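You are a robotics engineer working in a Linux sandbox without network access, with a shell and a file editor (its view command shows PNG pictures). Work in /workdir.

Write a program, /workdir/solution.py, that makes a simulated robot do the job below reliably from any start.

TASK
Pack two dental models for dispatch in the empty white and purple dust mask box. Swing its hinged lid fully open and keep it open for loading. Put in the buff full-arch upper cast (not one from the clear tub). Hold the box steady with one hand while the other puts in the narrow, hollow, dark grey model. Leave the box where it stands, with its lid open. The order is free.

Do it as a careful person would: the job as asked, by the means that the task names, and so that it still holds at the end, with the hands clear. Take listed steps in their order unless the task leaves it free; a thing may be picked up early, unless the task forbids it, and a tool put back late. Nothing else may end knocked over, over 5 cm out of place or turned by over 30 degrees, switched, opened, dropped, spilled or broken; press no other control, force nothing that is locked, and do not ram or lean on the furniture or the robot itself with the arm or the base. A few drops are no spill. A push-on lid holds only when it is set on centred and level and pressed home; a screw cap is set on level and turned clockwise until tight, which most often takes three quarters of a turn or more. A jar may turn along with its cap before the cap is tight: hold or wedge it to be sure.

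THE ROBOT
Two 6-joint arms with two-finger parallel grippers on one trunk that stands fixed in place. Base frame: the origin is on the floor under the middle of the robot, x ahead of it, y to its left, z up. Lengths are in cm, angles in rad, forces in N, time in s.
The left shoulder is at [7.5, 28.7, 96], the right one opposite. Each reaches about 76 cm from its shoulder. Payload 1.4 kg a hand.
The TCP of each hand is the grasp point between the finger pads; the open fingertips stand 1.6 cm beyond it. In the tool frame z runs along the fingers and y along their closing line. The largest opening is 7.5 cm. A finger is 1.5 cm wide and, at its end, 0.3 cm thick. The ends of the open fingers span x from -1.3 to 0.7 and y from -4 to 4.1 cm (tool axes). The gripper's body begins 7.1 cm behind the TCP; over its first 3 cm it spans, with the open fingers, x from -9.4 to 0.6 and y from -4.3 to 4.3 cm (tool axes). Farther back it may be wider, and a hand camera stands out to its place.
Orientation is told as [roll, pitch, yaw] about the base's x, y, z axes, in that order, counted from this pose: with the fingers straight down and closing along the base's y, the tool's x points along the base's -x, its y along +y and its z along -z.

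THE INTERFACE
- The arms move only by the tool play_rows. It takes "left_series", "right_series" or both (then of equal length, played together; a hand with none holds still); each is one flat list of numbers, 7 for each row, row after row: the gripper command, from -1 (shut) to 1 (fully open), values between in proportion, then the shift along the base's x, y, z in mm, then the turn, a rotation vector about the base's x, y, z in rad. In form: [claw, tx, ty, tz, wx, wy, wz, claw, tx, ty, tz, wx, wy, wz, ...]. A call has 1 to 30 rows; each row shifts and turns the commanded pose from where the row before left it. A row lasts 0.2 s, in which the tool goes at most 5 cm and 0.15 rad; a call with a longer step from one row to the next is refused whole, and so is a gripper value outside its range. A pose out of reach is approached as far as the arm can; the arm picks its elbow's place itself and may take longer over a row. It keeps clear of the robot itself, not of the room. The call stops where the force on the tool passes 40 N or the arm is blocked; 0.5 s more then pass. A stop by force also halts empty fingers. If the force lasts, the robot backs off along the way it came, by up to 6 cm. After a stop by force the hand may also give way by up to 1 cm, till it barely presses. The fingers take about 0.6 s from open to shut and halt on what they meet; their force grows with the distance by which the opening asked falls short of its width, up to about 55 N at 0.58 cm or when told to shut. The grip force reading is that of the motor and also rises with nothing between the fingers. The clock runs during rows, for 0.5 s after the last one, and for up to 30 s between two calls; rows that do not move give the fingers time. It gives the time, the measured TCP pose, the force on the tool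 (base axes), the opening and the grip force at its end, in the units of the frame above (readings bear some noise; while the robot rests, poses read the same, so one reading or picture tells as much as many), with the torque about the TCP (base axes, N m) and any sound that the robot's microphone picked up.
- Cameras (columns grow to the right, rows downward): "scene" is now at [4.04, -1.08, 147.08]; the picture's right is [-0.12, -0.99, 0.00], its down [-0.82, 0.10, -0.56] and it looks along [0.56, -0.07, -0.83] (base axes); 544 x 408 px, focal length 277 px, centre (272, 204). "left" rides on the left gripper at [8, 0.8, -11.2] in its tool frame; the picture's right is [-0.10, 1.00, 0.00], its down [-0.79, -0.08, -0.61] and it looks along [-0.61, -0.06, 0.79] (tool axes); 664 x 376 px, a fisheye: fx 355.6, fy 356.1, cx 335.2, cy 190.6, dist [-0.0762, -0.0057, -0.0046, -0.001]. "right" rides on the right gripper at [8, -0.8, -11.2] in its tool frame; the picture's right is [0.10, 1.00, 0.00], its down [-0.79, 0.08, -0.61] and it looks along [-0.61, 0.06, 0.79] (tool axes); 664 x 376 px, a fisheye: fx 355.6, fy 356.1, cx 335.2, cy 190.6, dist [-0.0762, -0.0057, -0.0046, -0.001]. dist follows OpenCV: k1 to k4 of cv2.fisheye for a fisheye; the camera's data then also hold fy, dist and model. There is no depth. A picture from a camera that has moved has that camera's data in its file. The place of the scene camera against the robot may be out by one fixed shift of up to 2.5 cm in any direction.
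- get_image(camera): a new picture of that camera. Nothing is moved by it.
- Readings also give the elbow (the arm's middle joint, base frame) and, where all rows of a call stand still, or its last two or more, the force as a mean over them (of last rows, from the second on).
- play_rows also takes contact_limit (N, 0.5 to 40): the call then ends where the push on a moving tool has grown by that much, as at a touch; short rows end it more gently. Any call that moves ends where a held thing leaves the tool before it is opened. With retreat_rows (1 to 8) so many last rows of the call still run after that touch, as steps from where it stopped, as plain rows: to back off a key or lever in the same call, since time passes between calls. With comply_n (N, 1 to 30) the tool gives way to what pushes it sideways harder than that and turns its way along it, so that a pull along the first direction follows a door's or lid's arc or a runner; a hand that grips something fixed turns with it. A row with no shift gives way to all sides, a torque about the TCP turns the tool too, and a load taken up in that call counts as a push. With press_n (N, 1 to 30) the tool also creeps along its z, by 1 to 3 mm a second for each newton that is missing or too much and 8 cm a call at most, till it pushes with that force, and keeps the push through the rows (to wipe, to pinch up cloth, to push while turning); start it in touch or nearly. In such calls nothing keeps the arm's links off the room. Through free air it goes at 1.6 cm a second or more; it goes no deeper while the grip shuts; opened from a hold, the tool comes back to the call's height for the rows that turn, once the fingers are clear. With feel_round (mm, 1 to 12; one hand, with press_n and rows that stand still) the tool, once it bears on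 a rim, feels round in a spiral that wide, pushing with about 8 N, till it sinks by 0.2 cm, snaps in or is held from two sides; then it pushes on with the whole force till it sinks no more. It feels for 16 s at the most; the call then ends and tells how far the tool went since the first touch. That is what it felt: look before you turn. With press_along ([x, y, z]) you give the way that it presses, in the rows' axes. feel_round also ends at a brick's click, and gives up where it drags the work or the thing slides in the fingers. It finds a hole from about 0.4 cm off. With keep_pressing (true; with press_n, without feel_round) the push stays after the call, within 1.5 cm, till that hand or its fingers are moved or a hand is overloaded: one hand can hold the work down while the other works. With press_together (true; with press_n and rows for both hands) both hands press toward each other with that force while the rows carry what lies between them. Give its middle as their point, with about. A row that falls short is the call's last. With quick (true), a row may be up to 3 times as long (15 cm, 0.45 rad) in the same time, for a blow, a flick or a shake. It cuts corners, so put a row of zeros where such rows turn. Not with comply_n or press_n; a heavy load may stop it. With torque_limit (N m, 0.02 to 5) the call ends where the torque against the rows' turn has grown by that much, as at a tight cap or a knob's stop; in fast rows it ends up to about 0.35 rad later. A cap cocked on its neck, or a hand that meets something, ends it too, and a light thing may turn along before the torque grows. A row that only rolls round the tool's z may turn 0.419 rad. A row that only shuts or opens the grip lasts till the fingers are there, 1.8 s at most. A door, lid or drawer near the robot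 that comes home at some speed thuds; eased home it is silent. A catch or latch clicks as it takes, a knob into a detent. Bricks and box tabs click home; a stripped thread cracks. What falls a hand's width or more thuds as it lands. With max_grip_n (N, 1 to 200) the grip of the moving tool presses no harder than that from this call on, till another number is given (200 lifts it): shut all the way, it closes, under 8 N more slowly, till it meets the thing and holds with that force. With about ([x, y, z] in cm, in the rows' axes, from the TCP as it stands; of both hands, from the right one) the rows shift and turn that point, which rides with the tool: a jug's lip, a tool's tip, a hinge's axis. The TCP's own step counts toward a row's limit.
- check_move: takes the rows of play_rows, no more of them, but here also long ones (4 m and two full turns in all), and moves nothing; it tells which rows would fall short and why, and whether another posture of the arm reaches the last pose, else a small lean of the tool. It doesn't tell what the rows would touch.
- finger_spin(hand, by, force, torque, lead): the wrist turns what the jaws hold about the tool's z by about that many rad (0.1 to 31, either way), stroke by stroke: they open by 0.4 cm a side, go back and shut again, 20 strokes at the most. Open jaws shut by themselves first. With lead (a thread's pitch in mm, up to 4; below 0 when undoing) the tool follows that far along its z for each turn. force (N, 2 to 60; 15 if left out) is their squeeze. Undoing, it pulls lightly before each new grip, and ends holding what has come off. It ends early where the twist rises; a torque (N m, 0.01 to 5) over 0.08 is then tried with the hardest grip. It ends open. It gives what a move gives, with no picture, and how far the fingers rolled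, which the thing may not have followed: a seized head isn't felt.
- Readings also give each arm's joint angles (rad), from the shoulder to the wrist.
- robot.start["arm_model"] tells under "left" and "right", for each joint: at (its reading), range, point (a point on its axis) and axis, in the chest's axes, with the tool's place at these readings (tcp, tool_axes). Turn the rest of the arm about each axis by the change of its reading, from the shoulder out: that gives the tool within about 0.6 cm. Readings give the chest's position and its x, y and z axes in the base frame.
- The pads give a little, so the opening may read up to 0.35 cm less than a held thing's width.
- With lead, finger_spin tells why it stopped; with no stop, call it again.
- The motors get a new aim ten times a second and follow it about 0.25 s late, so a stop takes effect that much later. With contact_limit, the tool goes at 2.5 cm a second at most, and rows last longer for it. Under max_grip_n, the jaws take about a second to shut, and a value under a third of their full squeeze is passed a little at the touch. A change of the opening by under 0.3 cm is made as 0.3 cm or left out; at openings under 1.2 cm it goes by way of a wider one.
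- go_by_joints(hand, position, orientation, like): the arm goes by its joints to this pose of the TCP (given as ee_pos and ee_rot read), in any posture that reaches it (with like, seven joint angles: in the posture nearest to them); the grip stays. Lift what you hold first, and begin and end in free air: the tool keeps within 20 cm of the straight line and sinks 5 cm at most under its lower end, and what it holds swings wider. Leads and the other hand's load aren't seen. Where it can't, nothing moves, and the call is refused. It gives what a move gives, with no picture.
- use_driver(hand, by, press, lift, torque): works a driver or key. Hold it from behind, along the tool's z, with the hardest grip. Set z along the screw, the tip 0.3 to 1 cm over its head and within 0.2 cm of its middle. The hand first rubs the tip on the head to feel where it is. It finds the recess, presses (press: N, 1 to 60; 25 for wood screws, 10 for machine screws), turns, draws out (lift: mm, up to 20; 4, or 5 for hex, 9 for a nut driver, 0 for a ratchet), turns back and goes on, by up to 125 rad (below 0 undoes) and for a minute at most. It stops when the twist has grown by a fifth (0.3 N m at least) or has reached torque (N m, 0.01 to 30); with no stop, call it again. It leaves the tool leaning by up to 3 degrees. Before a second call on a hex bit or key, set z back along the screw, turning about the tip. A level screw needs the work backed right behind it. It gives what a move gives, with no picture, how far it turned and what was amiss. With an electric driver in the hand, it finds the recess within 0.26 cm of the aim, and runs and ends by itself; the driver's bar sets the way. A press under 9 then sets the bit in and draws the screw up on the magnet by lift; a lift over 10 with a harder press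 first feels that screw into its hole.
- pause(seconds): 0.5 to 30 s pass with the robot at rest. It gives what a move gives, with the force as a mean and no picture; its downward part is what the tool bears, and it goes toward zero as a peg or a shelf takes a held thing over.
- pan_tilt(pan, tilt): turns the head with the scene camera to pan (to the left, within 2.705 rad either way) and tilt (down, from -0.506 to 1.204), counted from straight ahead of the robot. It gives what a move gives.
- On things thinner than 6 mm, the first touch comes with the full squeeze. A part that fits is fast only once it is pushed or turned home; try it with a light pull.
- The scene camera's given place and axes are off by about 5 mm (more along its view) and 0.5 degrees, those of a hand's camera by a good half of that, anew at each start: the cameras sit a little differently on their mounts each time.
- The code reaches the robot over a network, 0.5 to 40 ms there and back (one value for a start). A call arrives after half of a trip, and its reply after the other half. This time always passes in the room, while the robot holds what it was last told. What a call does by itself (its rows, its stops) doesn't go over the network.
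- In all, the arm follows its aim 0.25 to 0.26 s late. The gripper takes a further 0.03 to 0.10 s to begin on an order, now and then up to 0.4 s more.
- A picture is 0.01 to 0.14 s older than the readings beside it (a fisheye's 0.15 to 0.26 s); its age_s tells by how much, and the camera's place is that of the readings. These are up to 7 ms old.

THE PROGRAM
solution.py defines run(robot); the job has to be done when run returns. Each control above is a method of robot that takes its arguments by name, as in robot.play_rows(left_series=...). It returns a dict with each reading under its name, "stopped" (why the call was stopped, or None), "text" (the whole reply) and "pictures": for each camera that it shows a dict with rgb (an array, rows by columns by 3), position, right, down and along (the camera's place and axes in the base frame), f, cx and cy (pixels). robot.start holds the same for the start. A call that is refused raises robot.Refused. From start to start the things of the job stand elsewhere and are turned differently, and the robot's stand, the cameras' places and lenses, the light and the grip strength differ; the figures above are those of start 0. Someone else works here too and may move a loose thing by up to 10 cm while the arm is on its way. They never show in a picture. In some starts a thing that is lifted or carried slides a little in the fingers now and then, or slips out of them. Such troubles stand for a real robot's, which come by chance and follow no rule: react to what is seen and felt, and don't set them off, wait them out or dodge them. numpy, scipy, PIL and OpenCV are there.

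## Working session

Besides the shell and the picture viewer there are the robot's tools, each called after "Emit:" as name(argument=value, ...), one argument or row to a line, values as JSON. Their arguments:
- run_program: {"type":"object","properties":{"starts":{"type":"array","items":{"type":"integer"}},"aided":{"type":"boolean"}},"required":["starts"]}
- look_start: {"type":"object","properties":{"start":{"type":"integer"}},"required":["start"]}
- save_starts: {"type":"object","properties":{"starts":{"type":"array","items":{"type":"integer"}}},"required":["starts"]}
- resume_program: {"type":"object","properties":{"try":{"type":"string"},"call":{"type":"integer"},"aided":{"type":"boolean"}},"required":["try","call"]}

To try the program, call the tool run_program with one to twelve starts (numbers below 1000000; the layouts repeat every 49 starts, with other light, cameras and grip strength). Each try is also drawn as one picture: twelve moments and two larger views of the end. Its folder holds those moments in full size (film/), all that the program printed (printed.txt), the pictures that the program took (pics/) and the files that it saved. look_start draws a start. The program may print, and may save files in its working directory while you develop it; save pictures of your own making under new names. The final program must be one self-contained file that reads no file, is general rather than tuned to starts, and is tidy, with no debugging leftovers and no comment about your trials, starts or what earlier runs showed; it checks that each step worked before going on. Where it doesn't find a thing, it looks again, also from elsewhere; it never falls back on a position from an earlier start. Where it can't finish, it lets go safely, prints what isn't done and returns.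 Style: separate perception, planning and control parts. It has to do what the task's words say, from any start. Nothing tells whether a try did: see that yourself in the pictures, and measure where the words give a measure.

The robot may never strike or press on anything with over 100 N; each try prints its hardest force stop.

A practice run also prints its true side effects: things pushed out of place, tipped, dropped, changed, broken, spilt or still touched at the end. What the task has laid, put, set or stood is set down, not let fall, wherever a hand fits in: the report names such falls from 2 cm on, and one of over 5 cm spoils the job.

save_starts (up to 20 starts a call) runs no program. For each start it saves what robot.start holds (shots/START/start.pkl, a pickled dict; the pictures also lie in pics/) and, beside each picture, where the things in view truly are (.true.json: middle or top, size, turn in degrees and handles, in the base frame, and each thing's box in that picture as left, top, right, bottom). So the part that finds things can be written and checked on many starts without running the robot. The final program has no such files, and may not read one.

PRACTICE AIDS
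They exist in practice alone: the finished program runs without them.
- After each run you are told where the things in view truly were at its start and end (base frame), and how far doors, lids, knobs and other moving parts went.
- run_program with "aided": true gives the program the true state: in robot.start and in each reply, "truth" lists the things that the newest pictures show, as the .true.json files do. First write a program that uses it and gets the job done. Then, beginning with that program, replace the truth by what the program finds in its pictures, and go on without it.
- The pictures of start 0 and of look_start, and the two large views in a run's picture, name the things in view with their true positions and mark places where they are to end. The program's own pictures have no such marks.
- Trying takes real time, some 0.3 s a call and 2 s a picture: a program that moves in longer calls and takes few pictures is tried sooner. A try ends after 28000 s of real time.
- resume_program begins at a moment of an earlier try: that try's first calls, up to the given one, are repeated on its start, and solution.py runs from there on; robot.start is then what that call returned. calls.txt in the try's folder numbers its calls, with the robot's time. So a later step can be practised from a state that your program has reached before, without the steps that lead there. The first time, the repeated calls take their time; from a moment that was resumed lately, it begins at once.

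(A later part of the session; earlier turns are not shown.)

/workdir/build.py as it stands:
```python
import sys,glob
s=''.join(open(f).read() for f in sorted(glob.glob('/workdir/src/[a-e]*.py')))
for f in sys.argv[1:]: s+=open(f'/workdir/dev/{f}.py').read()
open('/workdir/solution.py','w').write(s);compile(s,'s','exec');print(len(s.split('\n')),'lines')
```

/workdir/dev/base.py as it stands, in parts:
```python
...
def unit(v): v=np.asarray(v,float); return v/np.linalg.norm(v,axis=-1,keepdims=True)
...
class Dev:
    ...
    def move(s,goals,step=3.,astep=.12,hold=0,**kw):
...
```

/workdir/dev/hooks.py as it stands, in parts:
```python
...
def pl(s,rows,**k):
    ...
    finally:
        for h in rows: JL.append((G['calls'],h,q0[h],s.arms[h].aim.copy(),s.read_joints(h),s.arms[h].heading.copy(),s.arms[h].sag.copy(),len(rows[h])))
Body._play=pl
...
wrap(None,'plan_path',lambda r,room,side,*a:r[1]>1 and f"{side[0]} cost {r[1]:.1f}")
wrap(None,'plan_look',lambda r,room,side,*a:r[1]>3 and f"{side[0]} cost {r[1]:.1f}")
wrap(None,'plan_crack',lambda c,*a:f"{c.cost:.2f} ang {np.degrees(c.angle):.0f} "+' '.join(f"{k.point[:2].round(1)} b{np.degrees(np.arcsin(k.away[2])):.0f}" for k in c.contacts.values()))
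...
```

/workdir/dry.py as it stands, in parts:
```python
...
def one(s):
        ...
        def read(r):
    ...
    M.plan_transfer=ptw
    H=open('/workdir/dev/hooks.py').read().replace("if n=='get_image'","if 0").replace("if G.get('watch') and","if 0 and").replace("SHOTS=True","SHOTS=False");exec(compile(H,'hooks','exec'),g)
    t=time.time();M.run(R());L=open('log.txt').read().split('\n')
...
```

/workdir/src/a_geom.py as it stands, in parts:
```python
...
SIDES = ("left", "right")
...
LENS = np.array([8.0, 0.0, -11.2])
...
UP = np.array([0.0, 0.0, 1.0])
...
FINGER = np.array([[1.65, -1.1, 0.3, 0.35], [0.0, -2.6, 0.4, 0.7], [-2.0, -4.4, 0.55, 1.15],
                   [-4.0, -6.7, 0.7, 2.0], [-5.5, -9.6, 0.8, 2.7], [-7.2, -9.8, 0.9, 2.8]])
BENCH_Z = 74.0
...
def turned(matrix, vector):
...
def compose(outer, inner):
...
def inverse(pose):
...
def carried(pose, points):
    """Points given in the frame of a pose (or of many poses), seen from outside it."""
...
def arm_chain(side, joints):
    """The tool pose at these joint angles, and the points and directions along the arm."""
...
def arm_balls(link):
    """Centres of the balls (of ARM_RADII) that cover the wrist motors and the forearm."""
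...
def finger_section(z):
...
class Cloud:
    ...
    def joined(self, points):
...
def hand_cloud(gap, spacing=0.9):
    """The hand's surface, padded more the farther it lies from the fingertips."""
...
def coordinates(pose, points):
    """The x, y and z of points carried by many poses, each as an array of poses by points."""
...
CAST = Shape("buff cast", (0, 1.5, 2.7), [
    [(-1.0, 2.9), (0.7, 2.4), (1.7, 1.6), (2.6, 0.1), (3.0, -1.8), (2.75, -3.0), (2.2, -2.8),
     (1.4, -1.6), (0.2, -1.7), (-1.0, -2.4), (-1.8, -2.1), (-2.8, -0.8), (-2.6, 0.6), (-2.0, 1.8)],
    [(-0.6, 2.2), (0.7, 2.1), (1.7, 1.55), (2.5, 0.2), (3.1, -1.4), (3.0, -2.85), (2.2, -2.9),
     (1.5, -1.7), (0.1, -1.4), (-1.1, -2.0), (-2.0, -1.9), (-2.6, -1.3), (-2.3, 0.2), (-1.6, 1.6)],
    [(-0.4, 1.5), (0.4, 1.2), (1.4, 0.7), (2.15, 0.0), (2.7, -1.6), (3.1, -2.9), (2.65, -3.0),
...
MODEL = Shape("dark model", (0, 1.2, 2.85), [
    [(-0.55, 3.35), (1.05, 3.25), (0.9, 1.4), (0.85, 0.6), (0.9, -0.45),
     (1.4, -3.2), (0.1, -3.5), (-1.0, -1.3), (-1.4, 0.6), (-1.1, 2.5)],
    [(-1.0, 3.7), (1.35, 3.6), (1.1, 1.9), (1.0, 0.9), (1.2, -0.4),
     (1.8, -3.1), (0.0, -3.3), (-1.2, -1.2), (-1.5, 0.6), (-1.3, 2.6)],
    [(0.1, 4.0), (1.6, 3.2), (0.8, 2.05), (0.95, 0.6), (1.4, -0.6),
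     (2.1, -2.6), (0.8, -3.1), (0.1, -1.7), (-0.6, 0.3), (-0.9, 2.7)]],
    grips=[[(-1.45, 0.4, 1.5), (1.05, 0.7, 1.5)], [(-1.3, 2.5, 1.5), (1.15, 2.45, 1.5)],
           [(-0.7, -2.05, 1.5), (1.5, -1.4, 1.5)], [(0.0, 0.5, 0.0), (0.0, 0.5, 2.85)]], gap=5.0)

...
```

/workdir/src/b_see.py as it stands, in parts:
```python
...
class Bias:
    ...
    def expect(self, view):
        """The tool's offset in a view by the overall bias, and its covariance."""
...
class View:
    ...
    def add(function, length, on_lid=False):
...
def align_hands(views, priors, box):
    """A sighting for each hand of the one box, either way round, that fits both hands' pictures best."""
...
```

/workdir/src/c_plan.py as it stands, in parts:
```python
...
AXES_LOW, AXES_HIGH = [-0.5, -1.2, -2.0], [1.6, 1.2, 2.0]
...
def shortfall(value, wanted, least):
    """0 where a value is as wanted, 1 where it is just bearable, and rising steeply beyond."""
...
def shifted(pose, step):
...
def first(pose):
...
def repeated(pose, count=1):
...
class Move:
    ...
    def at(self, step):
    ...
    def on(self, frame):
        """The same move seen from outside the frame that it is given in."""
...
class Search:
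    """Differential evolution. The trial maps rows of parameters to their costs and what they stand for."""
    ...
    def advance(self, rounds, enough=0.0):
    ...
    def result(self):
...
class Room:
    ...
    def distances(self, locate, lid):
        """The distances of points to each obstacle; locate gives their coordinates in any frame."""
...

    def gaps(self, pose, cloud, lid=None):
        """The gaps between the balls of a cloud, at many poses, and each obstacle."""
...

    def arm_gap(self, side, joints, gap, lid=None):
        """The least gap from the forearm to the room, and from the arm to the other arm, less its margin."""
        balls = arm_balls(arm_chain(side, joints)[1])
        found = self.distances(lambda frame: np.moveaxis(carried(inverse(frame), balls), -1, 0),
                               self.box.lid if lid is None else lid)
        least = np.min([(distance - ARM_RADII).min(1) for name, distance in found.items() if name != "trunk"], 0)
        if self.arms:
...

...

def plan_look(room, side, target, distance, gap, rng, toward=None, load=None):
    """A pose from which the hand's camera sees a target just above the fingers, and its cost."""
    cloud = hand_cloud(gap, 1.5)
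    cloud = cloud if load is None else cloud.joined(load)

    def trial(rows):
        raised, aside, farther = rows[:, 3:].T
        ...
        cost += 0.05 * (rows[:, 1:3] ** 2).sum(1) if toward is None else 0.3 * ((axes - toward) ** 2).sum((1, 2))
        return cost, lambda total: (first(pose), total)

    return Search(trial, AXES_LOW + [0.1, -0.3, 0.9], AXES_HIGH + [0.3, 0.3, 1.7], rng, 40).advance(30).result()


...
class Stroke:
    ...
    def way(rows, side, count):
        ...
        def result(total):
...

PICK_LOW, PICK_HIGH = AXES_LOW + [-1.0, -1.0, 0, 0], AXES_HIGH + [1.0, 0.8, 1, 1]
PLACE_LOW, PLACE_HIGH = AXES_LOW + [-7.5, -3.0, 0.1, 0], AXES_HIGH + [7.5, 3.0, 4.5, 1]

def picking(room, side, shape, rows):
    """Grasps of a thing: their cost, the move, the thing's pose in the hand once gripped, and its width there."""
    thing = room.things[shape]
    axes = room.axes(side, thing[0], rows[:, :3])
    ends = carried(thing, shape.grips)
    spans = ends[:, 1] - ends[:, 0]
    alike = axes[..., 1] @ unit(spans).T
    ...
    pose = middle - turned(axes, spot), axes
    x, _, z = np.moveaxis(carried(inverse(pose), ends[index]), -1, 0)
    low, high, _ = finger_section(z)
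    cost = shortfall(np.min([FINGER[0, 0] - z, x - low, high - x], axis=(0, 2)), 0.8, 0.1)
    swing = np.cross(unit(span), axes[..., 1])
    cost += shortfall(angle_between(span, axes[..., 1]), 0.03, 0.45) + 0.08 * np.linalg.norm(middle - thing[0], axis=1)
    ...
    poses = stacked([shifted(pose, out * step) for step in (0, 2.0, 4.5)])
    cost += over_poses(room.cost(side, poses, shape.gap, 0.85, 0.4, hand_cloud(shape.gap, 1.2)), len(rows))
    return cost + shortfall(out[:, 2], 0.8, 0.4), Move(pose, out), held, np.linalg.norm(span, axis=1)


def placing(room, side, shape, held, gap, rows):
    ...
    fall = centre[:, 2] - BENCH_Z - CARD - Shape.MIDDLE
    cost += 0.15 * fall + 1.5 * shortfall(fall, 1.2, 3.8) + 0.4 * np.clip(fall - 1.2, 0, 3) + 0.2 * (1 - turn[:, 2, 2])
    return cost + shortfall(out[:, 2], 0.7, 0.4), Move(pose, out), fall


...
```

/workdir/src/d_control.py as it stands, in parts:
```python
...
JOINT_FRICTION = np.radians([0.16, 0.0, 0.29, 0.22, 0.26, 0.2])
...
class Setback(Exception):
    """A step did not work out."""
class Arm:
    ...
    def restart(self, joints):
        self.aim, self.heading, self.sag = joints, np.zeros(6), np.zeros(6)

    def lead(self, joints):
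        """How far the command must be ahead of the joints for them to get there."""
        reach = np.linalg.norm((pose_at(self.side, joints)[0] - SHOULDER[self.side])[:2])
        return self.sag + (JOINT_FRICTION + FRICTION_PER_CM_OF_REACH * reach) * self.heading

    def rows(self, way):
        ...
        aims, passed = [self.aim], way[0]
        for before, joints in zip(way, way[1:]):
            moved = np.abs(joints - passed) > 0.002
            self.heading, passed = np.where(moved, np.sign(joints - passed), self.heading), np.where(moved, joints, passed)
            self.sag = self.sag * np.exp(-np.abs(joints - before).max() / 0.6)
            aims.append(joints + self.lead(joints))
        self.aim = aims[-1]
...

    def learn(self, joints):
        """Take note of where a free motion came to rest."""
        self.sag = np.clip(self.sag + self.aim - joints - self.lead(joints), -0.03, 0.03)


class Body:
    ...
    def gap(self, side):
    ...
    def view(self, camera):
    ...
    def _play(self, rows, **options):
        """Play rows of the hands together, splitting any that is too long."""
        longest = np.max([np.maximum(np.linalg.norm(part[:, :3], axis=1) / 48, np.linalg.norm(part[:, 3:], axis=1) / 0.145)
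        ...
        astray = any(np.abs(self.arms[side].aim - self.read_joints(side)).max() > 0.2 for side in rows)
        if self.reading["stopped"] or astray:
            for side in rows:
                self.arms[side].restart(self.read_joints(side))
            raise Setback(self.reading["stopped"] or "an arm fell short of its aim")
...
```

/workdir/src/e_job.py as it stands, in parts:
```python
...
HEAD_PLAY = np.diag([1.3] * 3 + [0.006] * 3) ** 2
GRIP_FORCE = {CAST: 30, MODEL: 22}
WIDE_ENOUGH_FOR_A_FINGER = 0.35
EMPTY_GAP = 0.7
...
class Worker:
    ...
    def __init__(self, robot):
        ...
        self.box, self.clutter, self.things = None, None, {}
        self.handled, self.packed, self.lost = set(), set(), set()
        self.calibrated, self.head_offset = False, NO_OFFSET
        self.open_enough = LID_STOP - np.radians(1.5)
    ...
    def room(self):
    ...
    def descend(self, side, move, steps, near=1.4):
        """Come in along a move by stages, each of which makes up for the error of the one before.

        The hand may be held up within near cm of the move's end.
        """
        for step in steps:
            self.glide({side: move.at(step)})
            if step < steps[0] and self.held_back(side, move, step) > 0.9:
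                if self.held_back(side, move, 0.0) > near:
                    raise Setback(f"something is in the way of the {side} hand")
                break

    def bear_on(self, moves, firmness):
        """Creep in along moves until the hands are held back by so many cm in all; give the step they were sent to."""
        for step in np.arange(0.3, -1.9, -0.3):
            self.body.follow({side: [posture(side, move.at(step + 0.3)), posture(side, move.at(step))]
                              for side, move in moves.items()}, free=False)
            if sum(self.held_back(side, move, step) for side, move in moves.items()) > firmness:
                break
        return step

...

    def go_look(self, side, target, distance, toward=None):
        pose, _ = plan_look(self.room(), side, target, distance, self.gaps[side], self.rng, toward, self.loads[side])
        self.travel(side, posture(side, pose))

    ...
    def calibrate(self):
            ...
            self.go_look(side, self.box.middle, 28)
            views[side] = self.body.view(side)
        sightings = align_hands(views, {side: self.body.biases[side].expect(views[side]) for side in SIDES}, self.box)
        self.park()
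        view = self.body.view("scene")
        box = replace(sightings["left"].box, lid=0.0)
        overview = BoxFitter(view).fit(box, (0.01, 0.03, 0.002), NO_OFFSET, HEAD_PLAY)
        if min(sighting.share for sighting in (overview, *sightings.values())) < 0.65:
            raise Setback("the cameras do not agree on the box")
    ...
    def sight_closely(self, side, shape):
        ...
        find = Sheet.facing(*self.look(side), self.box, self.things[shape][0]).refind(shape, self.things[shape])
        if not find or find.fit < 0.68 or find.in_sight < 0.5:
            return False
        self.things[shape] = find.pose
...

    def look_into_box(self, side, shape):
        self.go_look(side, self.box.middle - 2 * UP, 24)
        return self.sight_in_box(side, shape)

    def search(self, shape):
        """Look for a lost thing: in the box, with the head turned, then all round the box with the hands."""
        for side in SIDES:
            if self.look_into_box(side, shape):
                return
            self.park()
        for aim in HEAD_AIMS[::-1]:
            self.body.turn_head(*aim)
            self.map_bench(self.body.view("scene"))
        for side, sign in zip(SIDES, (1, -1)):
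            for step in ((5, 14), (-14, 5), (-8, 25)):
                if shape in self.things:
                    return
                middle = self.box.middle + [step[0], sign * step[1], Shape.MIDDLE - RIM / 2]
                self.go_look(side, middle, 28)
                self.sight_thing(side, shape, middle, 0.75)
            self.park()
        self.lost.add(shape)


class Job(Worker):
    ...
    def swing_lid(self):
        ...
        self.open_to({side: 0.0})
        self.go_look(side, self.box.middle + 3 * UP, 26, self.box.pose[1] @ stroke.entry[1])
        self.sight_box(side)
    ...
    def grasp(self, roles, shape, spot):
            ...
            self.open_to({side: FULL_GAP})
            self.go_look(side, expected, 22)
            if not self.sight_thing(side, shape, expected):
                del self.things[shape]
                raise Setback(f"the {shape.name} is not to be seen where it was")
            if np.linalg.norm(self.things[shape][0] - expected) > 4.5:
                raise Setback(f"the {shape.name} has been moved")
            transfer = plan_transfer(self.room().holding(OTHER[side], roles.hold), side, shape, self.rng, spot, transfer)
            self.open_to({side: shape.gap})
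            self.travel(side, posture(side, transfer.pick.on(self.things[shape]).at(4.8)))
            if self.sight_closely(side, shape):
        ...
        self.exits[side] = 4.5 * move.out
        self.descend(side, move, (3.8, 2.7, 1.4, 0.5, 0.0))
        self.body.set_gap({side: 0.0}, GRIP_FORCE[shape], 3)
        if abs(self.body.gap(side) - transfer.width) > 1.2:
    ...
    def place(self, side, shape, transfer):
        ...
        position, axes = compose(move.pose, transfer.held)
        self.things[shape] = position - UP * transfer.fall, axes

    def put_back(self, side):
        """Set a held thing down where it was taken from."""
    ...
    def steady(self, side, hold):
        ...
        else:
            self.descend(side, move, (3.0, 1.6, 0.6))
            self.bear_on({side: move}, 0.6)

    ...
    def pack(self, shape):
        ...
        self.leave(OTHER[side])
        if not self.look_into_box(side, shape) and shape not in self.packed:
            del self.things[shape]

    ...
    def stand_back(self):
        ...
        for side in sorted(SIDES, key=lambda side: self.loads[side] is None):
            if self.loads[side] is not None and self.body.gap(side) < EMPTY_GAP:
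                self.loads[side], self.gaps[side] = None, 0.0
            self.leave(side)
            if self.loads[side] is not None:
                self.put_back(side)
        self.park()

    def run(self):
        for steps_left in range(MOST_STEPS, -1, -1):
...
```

```bash
cd /workdir && python - <<'E'
def edit(f,pairs):
    s=open(f).read()
    for a,b in pairs:
        assert s.count(a)==1,(f,s.count(a),a[:70])
        s=s.replace(a,b)
    open(f,'w').write(s)

edit('src/d_control.py',[
("        self.aim, self.heading, self.sag = joints, np.zeros(6), np.zeros(6)\n","        self.aim, self.heading = joints, np.zeros(6)\n"),
("        return self.sag + (JOINT_FRICTION","        return (JOINT_FRICTION"),
("        for before, joints in zip(way, way[1:]):\n","        for joints in way[1:]:\n"),
("            self.sag = self.sag * np.exp(-np.abs(joints - before).max() / 0.6)\n",""),
('''        """Take note of where a free motion came to rest."""
        self.sag = np.clip(self.sag + self.aim - joints - self.lead(joints), -0.03, 0.03)
''','''        """Correct the record of the command by where a free motion came to rest."""
        self.aim = (self.aim + joints + self.lead(joints)) / 2
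'''),
('''        """Play rows of the hands together, splitting any that is too long."""''',
 '''        """Play rows of the hands together, splitting any that is too long. A stop resets the commands of both."""'''),
('''        if self.reading["stopped"] or astray:
            for side in rows:
''','''        if self.reading["stopped"] or astray:
            for side in SIDES if self.reading["stopped"] else rows:
'''),
])

edit('src/c_plan.py',[
('''def plan_look(room, side, target, distance, gap, rng, toward=None, load=None):
    """A pose from which the hand's camera sees a target just above the fingers, and its cost."""
    cloud = hand_cloud(gap, 1.5)
    cloud = cloud if load is None else cloud.joined(load)

''','''def plan_look(room, side, target, distance, gap, rng, toward=None, past_box=False):
    """A pose from which the hand's camera sees a target just above the fingers, and its cost.

    With past_box, neither the walls nor the lid may come into the line of sight.
    """
    cloud = hand_cloud(gap, 1.5)

'''),
('''        return cost, lambda total: (first(pose), total)

    return Search(trial, AXES_LOW + [0.1, -0.3, 0.9], AXES_HIGH + [0.3, 0.3, 1.7], rng, 40).advance(30).result()
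''','''        if past_box:
            reaches = np.arange(1.0, 22)
            found = room.distances_of(target - turned(axes, sight)[:, None] * reaches[:, None])
            cost += shortfall(np.minimum(found["walls"], found["lid"]), 2.8, 1.0).mean(1) * 3
        return cost, lambda total: (first(pose), total)

    low, high = AXES_LOW + [0.1, -0.5, 0.8], AXES_HIGH + [0.35, 0.5, 1.7]
    return Search(trial, low, high, rng, 48).advance(40).result()
'''),
('''    def gaps(self, pose, cloud, lid=None):''','''    def distances_of(self, points, lid=None):
        return self.distances(lambda frame: np.moveaxis(carried(inverse(frame), points), -1, 0),
                              self.box.lid if lid is None else lid)

    def gaps(self, pose, cloud, lid=None):'''),
('''        balls = arm_balls(arm_chain(side, joints)[1])
        found = self.distances(lambda frame: np.moveaxis(carried(inverse(frame), balls), -1, 0),
                               self.box.lid if lid is None else lid)
''','''        found = self.distances_of(arm_balls(arm_chain(side, joints)[1]), lid)
'''),
('''PICK_LOW, PICK_HIGH = AXES_LOW + [-1.0, -1.0, 0, 0], AXES_HIGH + [1.0, 0.8, 1, 1]
''','''def pad_margin(pose, points):
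    """How far pairs of points lie inside the outline of the pads."""
    x, _, z = np.moveaxis(carried(inverse(pose), points), -1, 0)
    low, high, _ = finger_section(z)
    return np.min([FINGER[0, 0] - z, 0.75 * (x - low), high - x], axis=(0, 2))


SLIDE = 1.0
PICK_LOW, PICK_HIGH = AXES_LOW + [-1.2, -1.4, 0, 0], AXES_HIGH + [1.0, 0.8, 1, 1]
'''),
('''    """Grasps of a thing: their cost, the move, the thing's pose in the hand once gripped, and its width there."""
''','''    """Grasps of a thing: their cost, the move, the thing's pose in the hand once gripped, and its width there.

    The fingers reach down to the bench, so that a thing that slides in them is still held.
    """
'''),
('''    x, _, z = np.moveaxis(carried(inverse(pose), ends[index]), -1, 0)
    low, high, _ = finger_section(z)
    cost = shortfall(np.min([FINGER[0, 0] - z, x - low, high - x], axis=(0, 2)), 0.8, 0.1)
''','''    hand = hand_cloud(shape.gap, 1.2)
    cost = shortfall(pad_margin(pose, ends[index]), 0.8, 0.1) + shortfall(pad_margin(pose, ends[index] - SLIDE * UP), 0.15, -0.5)
    cost += shortfall(coordinates(pose, hand.centres)[2].min(1) - BENCH_Z, 0.1, -0.1)
'''),
('''shape.gap, 0.85, 0.4, hand_cloud(shape.gap, 1.2)), len(rows))''','''shape.gap, 0.85, 0.4, hand, touch={"bench": -2.5}), len(rows))'''),
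('''+ 0.2 * (1 - turn[:, 2, 2])
''','''
    cost += 0.2 * (1 - turn[:, 2, 2]) + 0.8 * turn[:, 2, 1] ** 4
'''),
])
s=open('src/c_plan.py').read().replace("0.4 * np.clip(fall - 1.2, 0, 3) \n","0.4 * np.clip(fall - 1.2, 0, 3)\n");open('src/c_plan.py','w').write(s)
edit('src/a_geom.py',[
('''[[(-1.45, 0.4, 1.5), (1.05, 0.7, 1.5)], [(-1.3, 2.5, 1.5), (1.15, 2.45, 1.5)],
           [(-0.7, -2.05, 1.5), (1.5, -1.4, 1.5)],''','''[[(-1.45, 0.4, 1.35), (1.05, 0.7, 1.35)], [(-1.3, 2.5, 1.35), (1.15, 2.45, 1.35)],
           [(-0.7, -2.05, 1.35), (1.5, -1.4, 1.35)],''')])

edit('src/e_job.py',[
("GRIP_FORCE = {CAST: 30, MODEL: 22}","GRIP_FORCE = {CAST: 45, MODEL: 45}"),
("        self.handled, self.packed, self.lost = set(), set(), set()\n","        self.handled, self.packed, self.lost, self.released = set(), set(), set(), {}\n"),
('''        """Come in along a move by stages, each of which makes up for the error of the one before.

        The hand may be held up within near cm of the move's end.
        """
        for step in steps:
            self.glide({side: move.at(step)})
            if step < steps[0] and self.held_back(side, move, step) > 0.9:
                if self.held_back(side, move, 0.0) > near:
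                    raise Setback(f"something is in the way of the {side} hand")
                break
''','''        """Come in along a move by stages, each of which makes up for the error of the one before.

        The hand may be held up within near cm of the move's end.
        """
        def reached(step):
            self.glide({side: move.at(step)})
            return self.held_back(side, move, step) < 0.8

        if not all(reached(step) or reached(step) for step in steps) and self.held_back(side, move, 0.0) > near:
            raise Setback(f"something is in the way of the {side} hand")
'''),
('''        """Creep in along moves until the hands are held back by so many cm in all; give the step they were sent to."""
        for step in np.arange(0.3, -1.9, -0.3):
''','''        """Creep in along moves until the hands are held back by so many cm in all; give the step they were sent to."""
        def held_back(step):
            return sum(self.held_back(side, move, step) for side, move in moves.items())

        lag = np.clip(held_back(0.6), 0, 0.6)
        for step in np.arange(0.3, -1.9, -0.3):
'''),
("            if sum(self.held_back(side, move, step) for side, move in moves.items()) > firmness:\n","            if held_back(step) > lag + firmness:\n"),
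('''    def go_look(self, side, target, distance, toward=None):
        pose, _ = plan_look(self.room(), side, target, distance, self.gaps[side], self.rng, toward, self.loads[side])
''','''    def go_look(self, side, target, distance, **wishes):
        pose, _ = plan_look(self.room(), side, target, distance, self.gaps[side], self.rng, **wishes)
'''),
('''            views[side] = self.body.view(side)
        sightings = align_hands(views, {side: self.body.biases[side].expect(views[side]) for side in SIDES}, self.box)
        self.park()
''','''            views[side] = self.body.view(side)
            self.park()
        sightings = align_hands(views, {side: self.body.biases[side].expect(views[side]) for side in SIDES}, self.box)
'''),
("(overview, *sightings.values())) < 0.65:","(overview, *sightings.values())) < 0.6:"),
('''        if not find or find.fit < 0.68 or find.in_sight < 0.5:
''','''        if not find or find.fit < 0.68 or find.in_sight < 0.5 or np.linalg.norm(find.pose[0] - self.things[shape][0]) > 2.5:
'''),
('''    def look_into_box(self, side, shape):
        self.go_look(side, self.box.middle - 2 * UP, 24)
        return self.sight_in_box(side, shape)

    def search(self, shape):
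        """Look for a lost thing: in the box, with the head turned, then all round the box with the hands."""
        for side in SIDES:
            if self.look_into_box(side, shape):
                return
            self.park()
''','''    def look_into_box(self, side, shape, along):
        self.go_look(side, carried(self.box.pose, np.array([along, 0.0, 2.0])), 24, past_box=True)
        return self.sight_in_box(side, shape)

    def search(self, shape):
        """Look for a missing thing: in the box, with the head turned, then all round the box with the hands.

        One that was let go inside the box and is nowhere to be seen lies hidden there.
        """
        for side in SIDES:
            if any(self.look_into_box(side, shape, along) for along in (-4.5, 4.5)):
                return
            self.park()
'''),
('''                self.go_look(side, middle, 28)
                self.sight_thing(side, shape, middle, 0.75)
            self.park()
        self.lost.add(shape)
''','''                self.go_look(side, middle, 28, past_box=True)
                if self.sight_thing(side, shape, middle, 0.75):
                    return
            self.park()
        if shape in self.released:
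            self.things[shape] = compose(self.box.pose, self.released[shape])
            self.packed.add(shape)
        else:
            self.lost.add(shape)
'''),
('''            self.map_bench(self.body.view("scene"))
        for side, sign in zip(SIDES, (1, -1)):
            for step in ((5, 14), (-14, 5), (-8, 25)):
                if shape in self.things:
                    return
''','''            self.map_bench(self.body.view("scene"))
        if shape in self.things:
            return
        for side, sign in zip(SIDES, (1, -1)):
            for step in ((5, 14), (-14, 5), (-8, 25)):
'''),
("26, self.box.pose[1] @ stroke.entry[1])","26, toward=self.box.pose[1] @ stroke.entry[1])"),
("            self.go_look(side, expected, 22)\n","            self.go_look(side, expected, 22, past_box=True)\n"),
('''        self.descend(side, move, (3.8, 2.7, 1.4, 0.5, 0.0))
''','''        self.descend(side, move, (4.3, 3.2, 1.9, 0.8, 0.2))
        self.glide({side: shifted(move.pose, -0.3 * UP)}, free=False)
'''),
("transfer.pick.on(self.things[shape]).at(4.8)","transfer.pick.on(self.things[shape]).at(5.3)"),
('''        del self.things[shape]
        self.leave(side)
''','''        del self.things[shape]
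        self.released.pop(shape, None)
        self.leave(side)
'''),
('''        self.things[shape] = position - UP * transfer.fall, axes
''','''        self.things[shape] = position - UP * transfer.fall, axes
        self.released[shape] = compose(inverse(self.box.pose), self.things[shape])
'''),
("            self.descend(side, move, (3.0, 1.6, 0.6))\n","            self.descend(side, move, (3.0, 1.6, 0.6), 2.2)\n"),
('''        if not self.look_into_box(side, shape) and shape not in self.packed:
''','''        self.look_into_box(side, shape, np.clip(self.released[shape][0][0], -5, 5))
        if shape not in self.packed:
'''),
('''            if self.loads[side] is not None and self.body.gap(side) < EMPTY_GAP:
                self.loads[side], self.gaps[side] = None, 0.0
''','''            if self.loads[side] is not None:
                self.body.set_gap({side: 0.0}, min(GRIP_FORCE.values()), 5)
                if self.body.gap(side) < EMPTY_GAP:
                    self.loads[side], self.gaps[side] = None, 0.0
'''),
])
s=open('dev/hooks.py').read().replace("s.arms[h].sag.copy()","np.zeros(6)");open('dev/hooks.py','w').write(s)
E
cat t_roles.py; cat dry.py | head -60; cat v/roles.txt | cut -c1-150 | head -42
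```

```text
from lib import *
from multiprocessing import Pool
def room_of(s,lid=LID_STOP):
    b,T=layout(s);P=lambda n:(np.array([*T[n]['centre'][:2],75.3]),about(2,np.radians(T[n]['yaw'])))
    return Room(replace(b,lid=lid),dict.fromkeys(SIDES,np.zeros(6)),{CAST:P('buff upper cast'),MODEL:P('hollow printed model')},None,{h:(PARK[h],0.0) for h in SIDES})
def d(r):
    t=r.transfer;p=compose(t.place.pose,t.held)
    return f"{r.side[0]} {t.cost:4.1f} f{t.fall:.1f} x{p[0][0]:+.0f} u{p[1][2,2]:+.1f} "+(f"{'pinch' if r.hold.gap else 'PRESS'} {r.hold.cost:.1f}" if r.hold else '')
def one(s):
    rng=np.random.default_rng(s);t=time.time();room=room_of(s)
    later=plan_roles(room.without(CAST),MODEL,rng,True)
    spot=np.copysign(5.0,-compose(later.transfer.place.pose,later.transfer.held)[0][0])
    c=plan_roles(room,CAST,rng,False,spot);p=compose(room.box.pose,compose(c.transfer.place.pose,c.transfer.held))
    room=replace(room,things={**room.things,CAST:(p[0]-UP*c.transfer.fall,p[1])})
    m=plan_roles(room,MODEL,rng,True)
    return f"{s:2d} first: {d(later)} | cast {d(c)}| model {d(m)} {time.time()-t:.0f}s"
if __name__=='__main__':
    for r in Pool(2).imap(one,[int(s) for s in sys.argv[1:]]): print(r,flush=True)
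# offline dry run: ideal arms, perception replaced by the layout's truth. usage: dry.py starts...
import sys,os,glob,json,pickle,time,importlib.util,numpy as np
from multiprocessing import Pool
def one(s):
    os.makedirs(f'/tmp/dry{s}',exist_ok=True);os.chdir(f'/tmp/dry{s}')
    src=''.join(open(f).read() for f in sorted(glob.glob('/workdir/src/[a-e]*.py')))
    import types;M=types.ModuleType('sol');sys.modules['sol']=M;g=M.__dict__;exec(compile(src,'sol','exec'),g)
    T={t['name']:t for f in glob.glob(f'/workdir/shots/{s}/pics/*.true.json') for t in json.load(open(f))['things']}
    b=T['dust mask box'];P=lambda n:(np.array([*T[n]['centre'][:2],75.3]),M.about(2,np.radians(T[n]['yaw'])))
    st=pickle.load(open(f'/workdir/shots/{s}/start.pkl','rb'))
    class R:
        Refused=KeyError
        def __init__(r):
            r.start=st;r.t=0;r.gap=dict.fromkeys(M.SIDES,7.5);r.width={}
            r.p={h:(np.array(st[h+'_ee_pos']),M.Rotation.from_euler('xyz',st[h+'_ee_rot']).as_matrix()@M.FINGERS_DOWN) for h in M.SIDES}
        def read(r):
            o=dict(time=r.t,stopped=None,text='')
            for h in M.SIDES:
                o[h+'_ee_pos']=r.p[h][0].round(2);o[h+'_ee_rot']=M.Rotation.from_matrix(r.p[h][1]@M.FINGERS_DOWN).as_euler('xyz')
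                o[h+'_joint angles']=np.insert(M.joints_for(h,r.p[h])[0],2,0);o[h+'_finger_gap']=r.gap[h];o[h+'_grasp_force']=0
            return o
        def play_rows(r,max_grip_n=200,**k):
            for h in M.SIDES:
                rows=np.reshape(k.get(h+'_series',[]),(-1,7));assert len(rows)<=30
                for row in rows:
                    assert np.linalg.norm(row[1:4])<=50 and np.linalg.norm(row[4:])<=.15 and abs(row[0])<=1
                    r.p[h]=r.p[h][0]+row[1:4]/10,M.rotation(row[4:])@r.p[h][1]
                    if row[0]>-1: r.width.pop(h,0)
                    elif 15<max_grip_n<100: r.width[h]=W['width']
                    r.gap[h]=max((row[0]+1)*3.75,r.width.get(h,0))
                if len(rows): n=len(rows)
            r.t+=.2*n+.5;return r.read()
        def pan_tilt(r,**k): return r.read()
    W={};M.JOINT_FRICTION=M.JOINT_FRICTION*0;M.FRICTION_PER_CM_OF_REACH=M.JOINT_FRICTION;Wk=M.Worker
    def calibrate(j):
        j.box=M.Box(*b['centre'][:2],np.radians(b['yaw']));j.things={M.CAST:P('buff upper cast'),M.MODEL:P('hollow printed model')}
        for h in M.SIDES: j.go_look(h,j.box.middle,28)
        j.park();j.calibrated=True
    Wk.calibrate=calibrate;Wk.survey=lambda j:j.move_box(j.box);Wk.sight_box=lambda j,*a,**k:None;Wk.sight_thing=lambda j,*a,**k:True;Wk.sight_closely=lambda j,*a,**k:True
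    Wk.sight_in_box=lambda j,c,sh:(j.packed.add(sh),True)[1]
    if hasattr(Wk,'sight_held'): Wk.sight_held=lambda j,side,sh,held:held
    pt=M.plan_transfer
    def ptw(*a,**k): r=pt(*a,**k);W['width']=r.width;return r
    M.plan_transfer=ptw
    H=open('/workdir/dev/hooks.py').read().replace("if n=='get_image'","if 0").replace("if G.get('watch') and","if 0 and").replace("SHOTS=True","SHOTS=False");exec(compile(H,'hooks','exec'),g)
    t=time.time();M.run(R());L=open('log.txt').read().split('\n')
    keep=[l.split('] ',1)[-1] for l in L if any(w in l for w in('plan_path','plan_look','PRINT','Error','plan_roles'))]
    tr=[l.split('] ',1)[-1].split(' at')[0][14:]+' x'+l.split('[')[2].split()[0] for l,m in zip(L,L[1:]) if 'plan_transfer' in l and ('sight_closely' in m or 'plan_path' in m)]
    ho=[l.split('plan_holds ')[1][:9] for l in L if 'plan_holds' in l]
    import re
    return re.sub(r' \(\d+s\)|plan_|buff |dark ','',f"{s:2d} {time.time()-t:.0f}s {'; '.join(keep)} || {'; '.join(tr)}")
if __name__=='__main__':
    for r in Pool(2,maxtasksperchild=1).imap(one,[int(x) for x in sys.argv[1:]]): print(r,flush=True)
 0 first: l  7.8 f3.8 x-3 u+0.1 pinch 0.1 | cast r  3.8 f3.3 x+3 u+0.6 | model l  7.2 f3.8 x-3 u+0.1 pinch 0.0 44s
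 1 first: l  0.5 f0.9 x-3 u+1.0 pinch 0.0 | cast r  0.8 f1.1 x+1 u+0.9 | model l  0.6 f1.2 x-4 u+0.9 pinch 0.1 18s
 2 first: l  1.1 f1.7 x-5 u+0.9 pinch 1.8 | cast l  3.1 f2.6 x+1 u+0.9 | model l  1.2 f1.7 x-5 u+0.9 pinch 1.8 51s
 3 first: l  3.9 f3.5 x-6 u-0.2 pinch 0.0 | cast l  1.4 f1.5 x+1 u+1.0 | model l  3.7 f3.3 x-6 u-0.2 pinch 0.2 52s
 4 first: l  1.2 f2.0 x-5 u+0.8 pinch 0.0 | cast l  0.8 f1.2 x+2 u+1.0 | model l  1.1 f1.6 x-4 u+0.9 pinch 0.0 21s
 5 first: l  2.3 f2.6 x+0 u+0.3 PRESS 5.0 | cast r  2.0 f2.2 x-2 u+0.9 | model l  3.0 f2.9 x+3 u+0.3 PRESS 5.0 77s
 6 first: l  2.2 f2.3 x+2 u+0.7 pinch 0.0 | cast r  3.6 f3.6 x-4 u+0.8 | model l  2.4 f2.5 x+3 u+0.3 pinch 0.2 31s
 7 first: l  2.2 f1.2 x-3 u+0.9 pinch 0.1 | cast r  0.5 f1.1 x+3 u+1.0 | model l  1.9 f0.8 x-4 u+1.0 pinch 0.0 27s
 8 first: l  1.2 f2.0 x+5 u+0.8 pinch 0.1 | cast r  1.9 f2.3 x-4 u+0.7 | model l  1.4 f1.7 x+5 u+1.0 pinch 0.1 28s
 9 first: l  0.4 f1.1 x-3 u+0.9 pinch 0.0 | cast r  0.6 f1.2 x+3 u+1.0 | model l  0.4 f1.2 x-4 u+0.9 pinch 0.0 19s
10 first: l  2.8 f2.9 x+6 u-0.0 PRESS 5.0 | cast l 15.6 f2.9 x+5 u+0.8 | model l  4.1 f3.7 x+3 u+0.3 PRESS 5.0 32s
11 first: l  3.2 f3.1 x+6 u+0.5 PRESS 5.0 | cast r 10.3 f3.7 x-6 u+0.4 | model l  3.4 f3.2 x+4 u+0.2 PRESS 5.0 31s
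12 first: r  3.6 f2.8 x+3 u+0.7 PRESS 6.5 | cast r  2.9 f3.0 x-3 u+1.0 | model r  3.9 f2.9 x+3 u+0.8 PRESS 6.4 82s
13 first: l  2.4 f2.4 x-5 u+0.5 pinch 0.0 | cast r  1.3 f1.8 x+1 u+0.6 | model l  1.5 f2.3 x-5 u+0.6 pinch 0.0 40s
14 first: l  0.8 f1.6 x-1 u+0.7 pinch 0.1 | cast r  2.0 f2.3 x+4 u+0.0 | model l  1.1 f2.0 x-4 u+0.8 pinch 0.3 22s
15 first: l  0.4 f1.1 x+3 u+1.0 pinch 2.6 | cast l  2.2 f2.5 x-3 u+0.8 | model l  0.4 f1.2 x+3 u+0.9 pinch 2.6 32s
16 first: l  0.3 f1.2 x-4 u+0.9 pinch 0.0 | cast r  0.9 f1.9 x+5 u+0.2 | model l  0.6 f1.4 x-5 u+0.9 pinch 0.0 19s
17 first: l  4.7 f3.6 x-1 u+0.6 PRESS 5.0 | cast r  2.7 f2.7 x+2 u+0.9 | model l  5.0 f3.0 x-3 u+0.7 PRESS 5.0 82s
18 first: l  0.4 f1.1 x-3 u+0.9 pinch 0.0 | cast l  1.1 f1.6 x+4 u+0.9 | model l  0.4 f1.2 x-3 u+0.9 pinch 0.0 21s
19 first: l  1.1 f1.8 x+4 u+0.8 PRESS 5.9 | cast l  5.4 f3.7 x+2 u+1.0 | model l  1.5 f2.2 x+5 u+0.8 PRESS 5.8 41s
20 first: l  0.6 f1.5 x-5 u+0.9 pinch 0.0 | cast r  0.4 f1.2 x+4 u+1.0 | model l  0.3 f1.1 x-4 u+0.9 pinch 0.0 19s
21 first: l  1.0 f1.8 x-2 u+0.6 pinch 0.0 | cast r  1.6 f1.8 x+3 u+0.8 | model l  0.8 f1.6 x-3 u+0.8 pinch 0.0 25s
22 first: l  1.9 f2.3 x-4 u+0.3 PRESS 5.6 | cast l  2.2 f2.1 x+1 u+1.0 | model l  2.0 f2.5 x-4 u+0.1 PRESS 5.6 64s
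23 first: l  0.5 f1.2 x-1 u+0.9 pinch 0.1 | cast r  0.5 f1.2 x+3 u+1.0 | model l  0.5 f1.3 x-2 u+0.9 pinch 0.1 19s
24 first: l  6.4 f3.8 x+4 u+0.3 pinch 0.4 | cast r  5.5 f3.7 x-3 u+0.9 | model l  6.4 f3.8 x+4 u+0.4 pinch 0.4 31s
25 first: l  0.4 f1.2 x-3 u+0.9 pinch 0.0 | cast r  0.4 f1.1 x+4 u+1.0 | model l  0.7 f1.6 x-4 u+0.9 pinch 0.0 19s
26 first: l  1.7 f1.6 x-4 u+1.0 PRESS 5.0 | cast r  1.7 f2.3 x+3 u+0.9 | model l  2.6 f2.4 x-5 u+0.6 pinch 0.2 65s
27 first: l  1.0 f1.2 x-3 u+1.0 pinch 0.0 | cast l  0.6 f1.2 x+3 u+1.0 | model r  1.6 f2.3 x-2 u+0.5 pinch 0.0 40s
28 first: l  0.6 f1.4 x-4 u+0.9 pinch 0.0 | cast r  1.3 f1.7 x+1 u+0.3 | model l  0.7 f1.5 x-5 u+0.9 pinch 0.1 18s
29 first: l  0.3 f1.1 x-4 u+0.9 pinch 0.0 | cast r  0.7 f1.7 x+4 u+0.8 | model l  0.3 f1.1 x-4 u+0.9 pinch 0.0 18s
30 first: l  0.4 f0.9 x-3 u+1.0 pinch 0.1 | cast l  0.5 f1.2 x+5 u+1.0 | model l  0.5 f0.5 x-3 u+1.0 pinch 0.1 22s
31 first: l  0.7 f1.6 x-4 u+0.9 pinch 0.0 | cast r  1.3 f1.9 x+1 u+0.2 | model l  0.4 f1.1 x-5 u+1.0 pinch 0.1 19s
32 first: l  0.6 f1.4 x+4 u+0.9 pinch 0.0 | cast r  1.5 f2.2 x-4 u+0.9 | model l  0.5 f1.4 x+4 u+0.9 pinch 0.1 19s
33 first: l  0.9 f1.8 x-5 u+0.8 pinch 1.4 | cast r  4.1 f3.2 x+4 u+0.7 | model l  0.9 f1.8 x-5 u+0.8 pinch 1.4 32s
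34 first: l  1.3 f2.3 x-4 u+0.5 PRESS 5.2 | cast r  2.3 f2.5 x+2 u+0.3 | model l  1.4 f2.3 x-4 u+0.5 PRESS 5.2 52s
35 first: l  0.4 f1.1 x-3 u+1.0 pinch 0.0 | cast r  0.5 f1.2 x+3 u+1.0 | model l  0.6 f1.4 x-3 u+0.9 pinch 0.1 19s
36 first: r  0.6 f1.4 x-2 u+0.9 pinch 3.1 | cast r  4.7 f3.7 x+1 u+1.0 | model r  1.2 f2.2 x-4 u+0.7 pinch 3.0 38s
37 first: l  0.4 f1.2 x+3 u+0.9 pinch 0.0 | cast r  2.3 f2.8 x-3 u+0.7 | model l  0.5 f1.2 x+4 u+1.0 pinch 0.1 23s
38 first: l  2.7 f2.1 x-3 u+0.9 PRESS 5.1 | cast r  2.4 f2.4 x+1 u+0.4 | model l  1.8 f1.5 x-4 u+0.9 PRESS 5.1 63s
39 first: l  0.7 f1.5 x-4 u+0.9 pinch 0.1 | cast r  0.4 f1.1 x+4 u+1.0 | model l  0.7 f1.3 x-3 u+0.9 pinch 0.1 22s
```

```bash
cd /workdir && export OMP_NUM_THREADS=1 OPENBLAS_NUM_THREADS=1 && python - <<'E'
s=open('t_roles.py').read()
s=s.replace('''def d(r):
    t=r.transfer;p=compose(t.place.pose,t.held)
    return f"{r.side[0]} {t.cost:4.1f} f{t.fall:.1f}''','''def d(r,sh):
    t=r.transfer;p=compose(t.place.pose,t.held);low=carried(t.pick.pose,hand_cloud(sh.gap).centres)[:,2].min()+1.3
    g=sh.grips[min(int(t.row[6]*4),3)];mg=pad_margin(repeated(t.pick.pose),(g-UP)[None])[0]
    return f"{r.side[0]} {t.cost:4.1f} lo{low:.1f} m{mg:+.1f} f{t.fall:.1f}''')
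s=s.replace('''    return f"{s:2d} first: {d(later)} | cast {d(c)}| model {d(m)}''','''    L=[]
    for r in (c,m):
        t=carried(room.box.pose,np.array([np.clip(compose(r.transfer.place.pose,r.transfer.held)[0][0],-5,5),0,2.]))
        pose,k=plan_look(room,r.side,t,24,6.0,rng,past_box=True);eye=carried(pose,LENS)
        f=room.distances_of(t+unit(eye-t)*np.arange(1,22,.3)[:,None]);L.append(f"{k:.1f}/{np.minimum(f['walls'],f['lid']).min():.1f}")
    return f"{s:2d} cast {d(c,CAST)}| model {d(m,MODEL)} look {' '.join(L)}''')
open('t_roles.py','w').write(s)
E
python t_roles.py 0 1 2 5 9 10 11 12 17 19 24 33
```

```text
multiprocessing.pool.RemoteTraceback: 
"""
Traceback (most recent call last):
  File "/workdir/t_roles.py", line 22, in one
    return f"{s:2d} cast {d(c,CAST)}| model {d(m,MODEL)} look {' '.join(L)} {time.time()-t:.0f}s"
                                                                            ^^^^^^^^^^^^^^^^^^^
TypeError: unsupported format string passed to numpy.ndarray.__format__
"""

The above exception was the direct cause of the following exception:

Traceback (most recent call last):
  File "/workdir/t_roles.py", line 24, in <module>
    for r in Pool(2).imap(one,[int(s) for s in sys.argv[1:]]): print(r,flush=True)
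             ~~~~~~~~~~~~^^^^^^^^^^^^^^^^^^^^^^^^^^^^^^^^^^^^
TypeError: unsupported format string passed to numpy.ndarray.__format__
```

```bash
cd /workdir && export OMP_NUM_THREADS=1 OPENBLAS_NUM_THREADS=1 && sed -i 's/;t=time.time();room/;t0=time.time();room/; s/time.time()-t:/time.time()-t0:/' t_roles.py && python t_roles.py 0 1 2 5 9 10 11 12 17 19 24 33
```

```text
 0 cast r  4.3 lo0.2 m-0.1 f3.5 x+2 u+0.9 | model l 12.1 lo-0.0 m-0.5 f3.9 x-4 u-0.0 pinch 0.1 look 0.3/2.8 0.4/2.7 69s
 1 cast r  1.3 lo0.1 m+0.1 f1.7 x+1 u+0.8 | model l  1.0 lo0.1 m+0.0 f1.3 x-4 u+0.9 pinch 0.1 look 0.2/2.4 0.6/2.1 26s
 2 cast l  3.6 lo0.1 m-0.2 f2.8 x+1 u+0.9 | model l  1.6 lo0.1 m+0.0 f2.1 x-4 u+0.9 pinch 1.9 look 0.6/2.5 0.4/2.2 55s
 5 cast r  1.9 lo0.3 m-0.0 f2.2 x-0 u+1.0 | model l  4.6 lo0.3 m-0.1 f3.4 x+5 u+0.2 pinch 0.3 look 0.3/3.4 0.7/4.1 76s
 9 cast r  0.7 lo0.1 m+0.1 f1.2 x+3 u+1.0 | model l  1.0 lo0.1 m-0.1 f1.7 x-4 u+0.9 pinch 0.0 look 0.3/2.4 0.2/2.5 26s
10 cast r 16.0 lo0.4 m-0.1 f3.0 x-5 u+0.9 | model l  4.3 lo0.1 m+0.0 f3.1 x+4 u+0.2 PRESS 5.0 look 0.5/2.7 1.1/2.6 42s
11 cast l 13.3 lo0.8 m-0.4 f4.5 x+4 u+1.0 | model l  4.8 lo0.1 m-0.1 f3.7 x+1 u+0.4 PRESS 5.0 look 0.9/2.8 1.0/2.6 41s
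12 cast r  2.9 lo0.3 m-0.0 f2.8 x+1 u+0.9 | model r  6.2 lo0.2 m-0.3 f3.8 x+3 u+0.7 PRESS 6.4 look 0.4/3.0 0.5/4.5 103s
17 cast r  3.2 lo0.2 m+0.0 f3.0 x-0 u+0.8 | model l  5.2 lo0.1 m-0.1 f3.0 x-3 u+0.7 PRESS 5.0 look 0.3/3.2 0.5/3.3 91s
19 cast l  6.0 lo0.7 m-0.3 f3.7 x+2 u+1.0 | model l  2.2 lo0.1 m+0.1 f2.7 x+5 u+0.9 PRESS 5.7 look 0.6/1.7 0.6/1.9 43s
24 cast r  5.5 lo0.7 m-0.3 f3.8 x-5 u+0.9 | model l  8.5 lo0.1 m-0.5 f3.8 x+4 u+0.3 pinch 0.4 look 0.7/1.6 0.9/2.7 42s
33 cast r  5.0 lo0.3 m-0.2 f3.5 x+3 u+0.7 | model l  1.1 lo0.1 m+0.0 f1.9 x-4 u+0.8 pinch 1.6 look 0.7/1.3 0.5/2.4 40s
```

```bash
cd /workdir && export OMP_NUM_THREADS=1 OPENBLAS_NUM_THREADS=1 && python dry.py 1 19 && python build.py hooks
```

```text
Traceback (most recent call last):
  File "hooks", line 117, in run
  File "sol", line 2211, in run
  File "sol", line 2203, in run
  File "sol", line 2047, in swing_lid
  File "sol", line 1854, in go_look
  File "hooks", line 33, in new
TypeError: <lambda>() got an unexpected keyword argument 'toward'

 1 14s TypeError: <lambda>() got an unexpected keyword argument 'toward'; PRINT Traceback (most recent call last):; TypeError: <lambda>() got an unexpected keyword argument 'toward' || 
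Traceback (most recent call last):
  File "hooks", line 117, in run
  File "sol", line 2211, in run
  File "sol", line 2203, in run
  File "sol", line 2047, in swing_lid
  File "sol", line 1854, in go_look
  File "hooks", line 33, in new
TypeError: <lambda>() got an unexpected keyword argument 'toward'

19 25s TypeError: <lambda>() got an unexpected keyword argument 'toward'; PRINT Traceback (most recent call last):; TypeError: <lambda>() got an unexpected keyword argument 'toward' || 
2333 lines
```

```bash
cd /workdir && export OMP_NUM_THREADS=1 OPENBLAS_NUM_THREADS=1 && sed -i "s/wrap(None,'plan_look',lambda r,room,side,\*a:/wrap(None,'plan_look',lambda r,room,side,*a,**k:/" dev/hooks.py && python dry.py 1 19 && python build.py hooks
```

```text
 1 57s roles model l 0.7 pinch 0.1; roles cast r 1.3 ; roles model l 1.1 pinch 0.0 || r cast 1.33 fall 1.7 x1.1; l model 1.03 fall 1.4 x-4.5
19 119s roles model l 7.2 press 5.7; roles cast l 6.1 ; path l cost 3.9; roles model l 7.8 press 5.8 || l cast 5.96 fall 3.7 x2.5; l model 2.07 fall 2.6 x4.8
2333 lines
```

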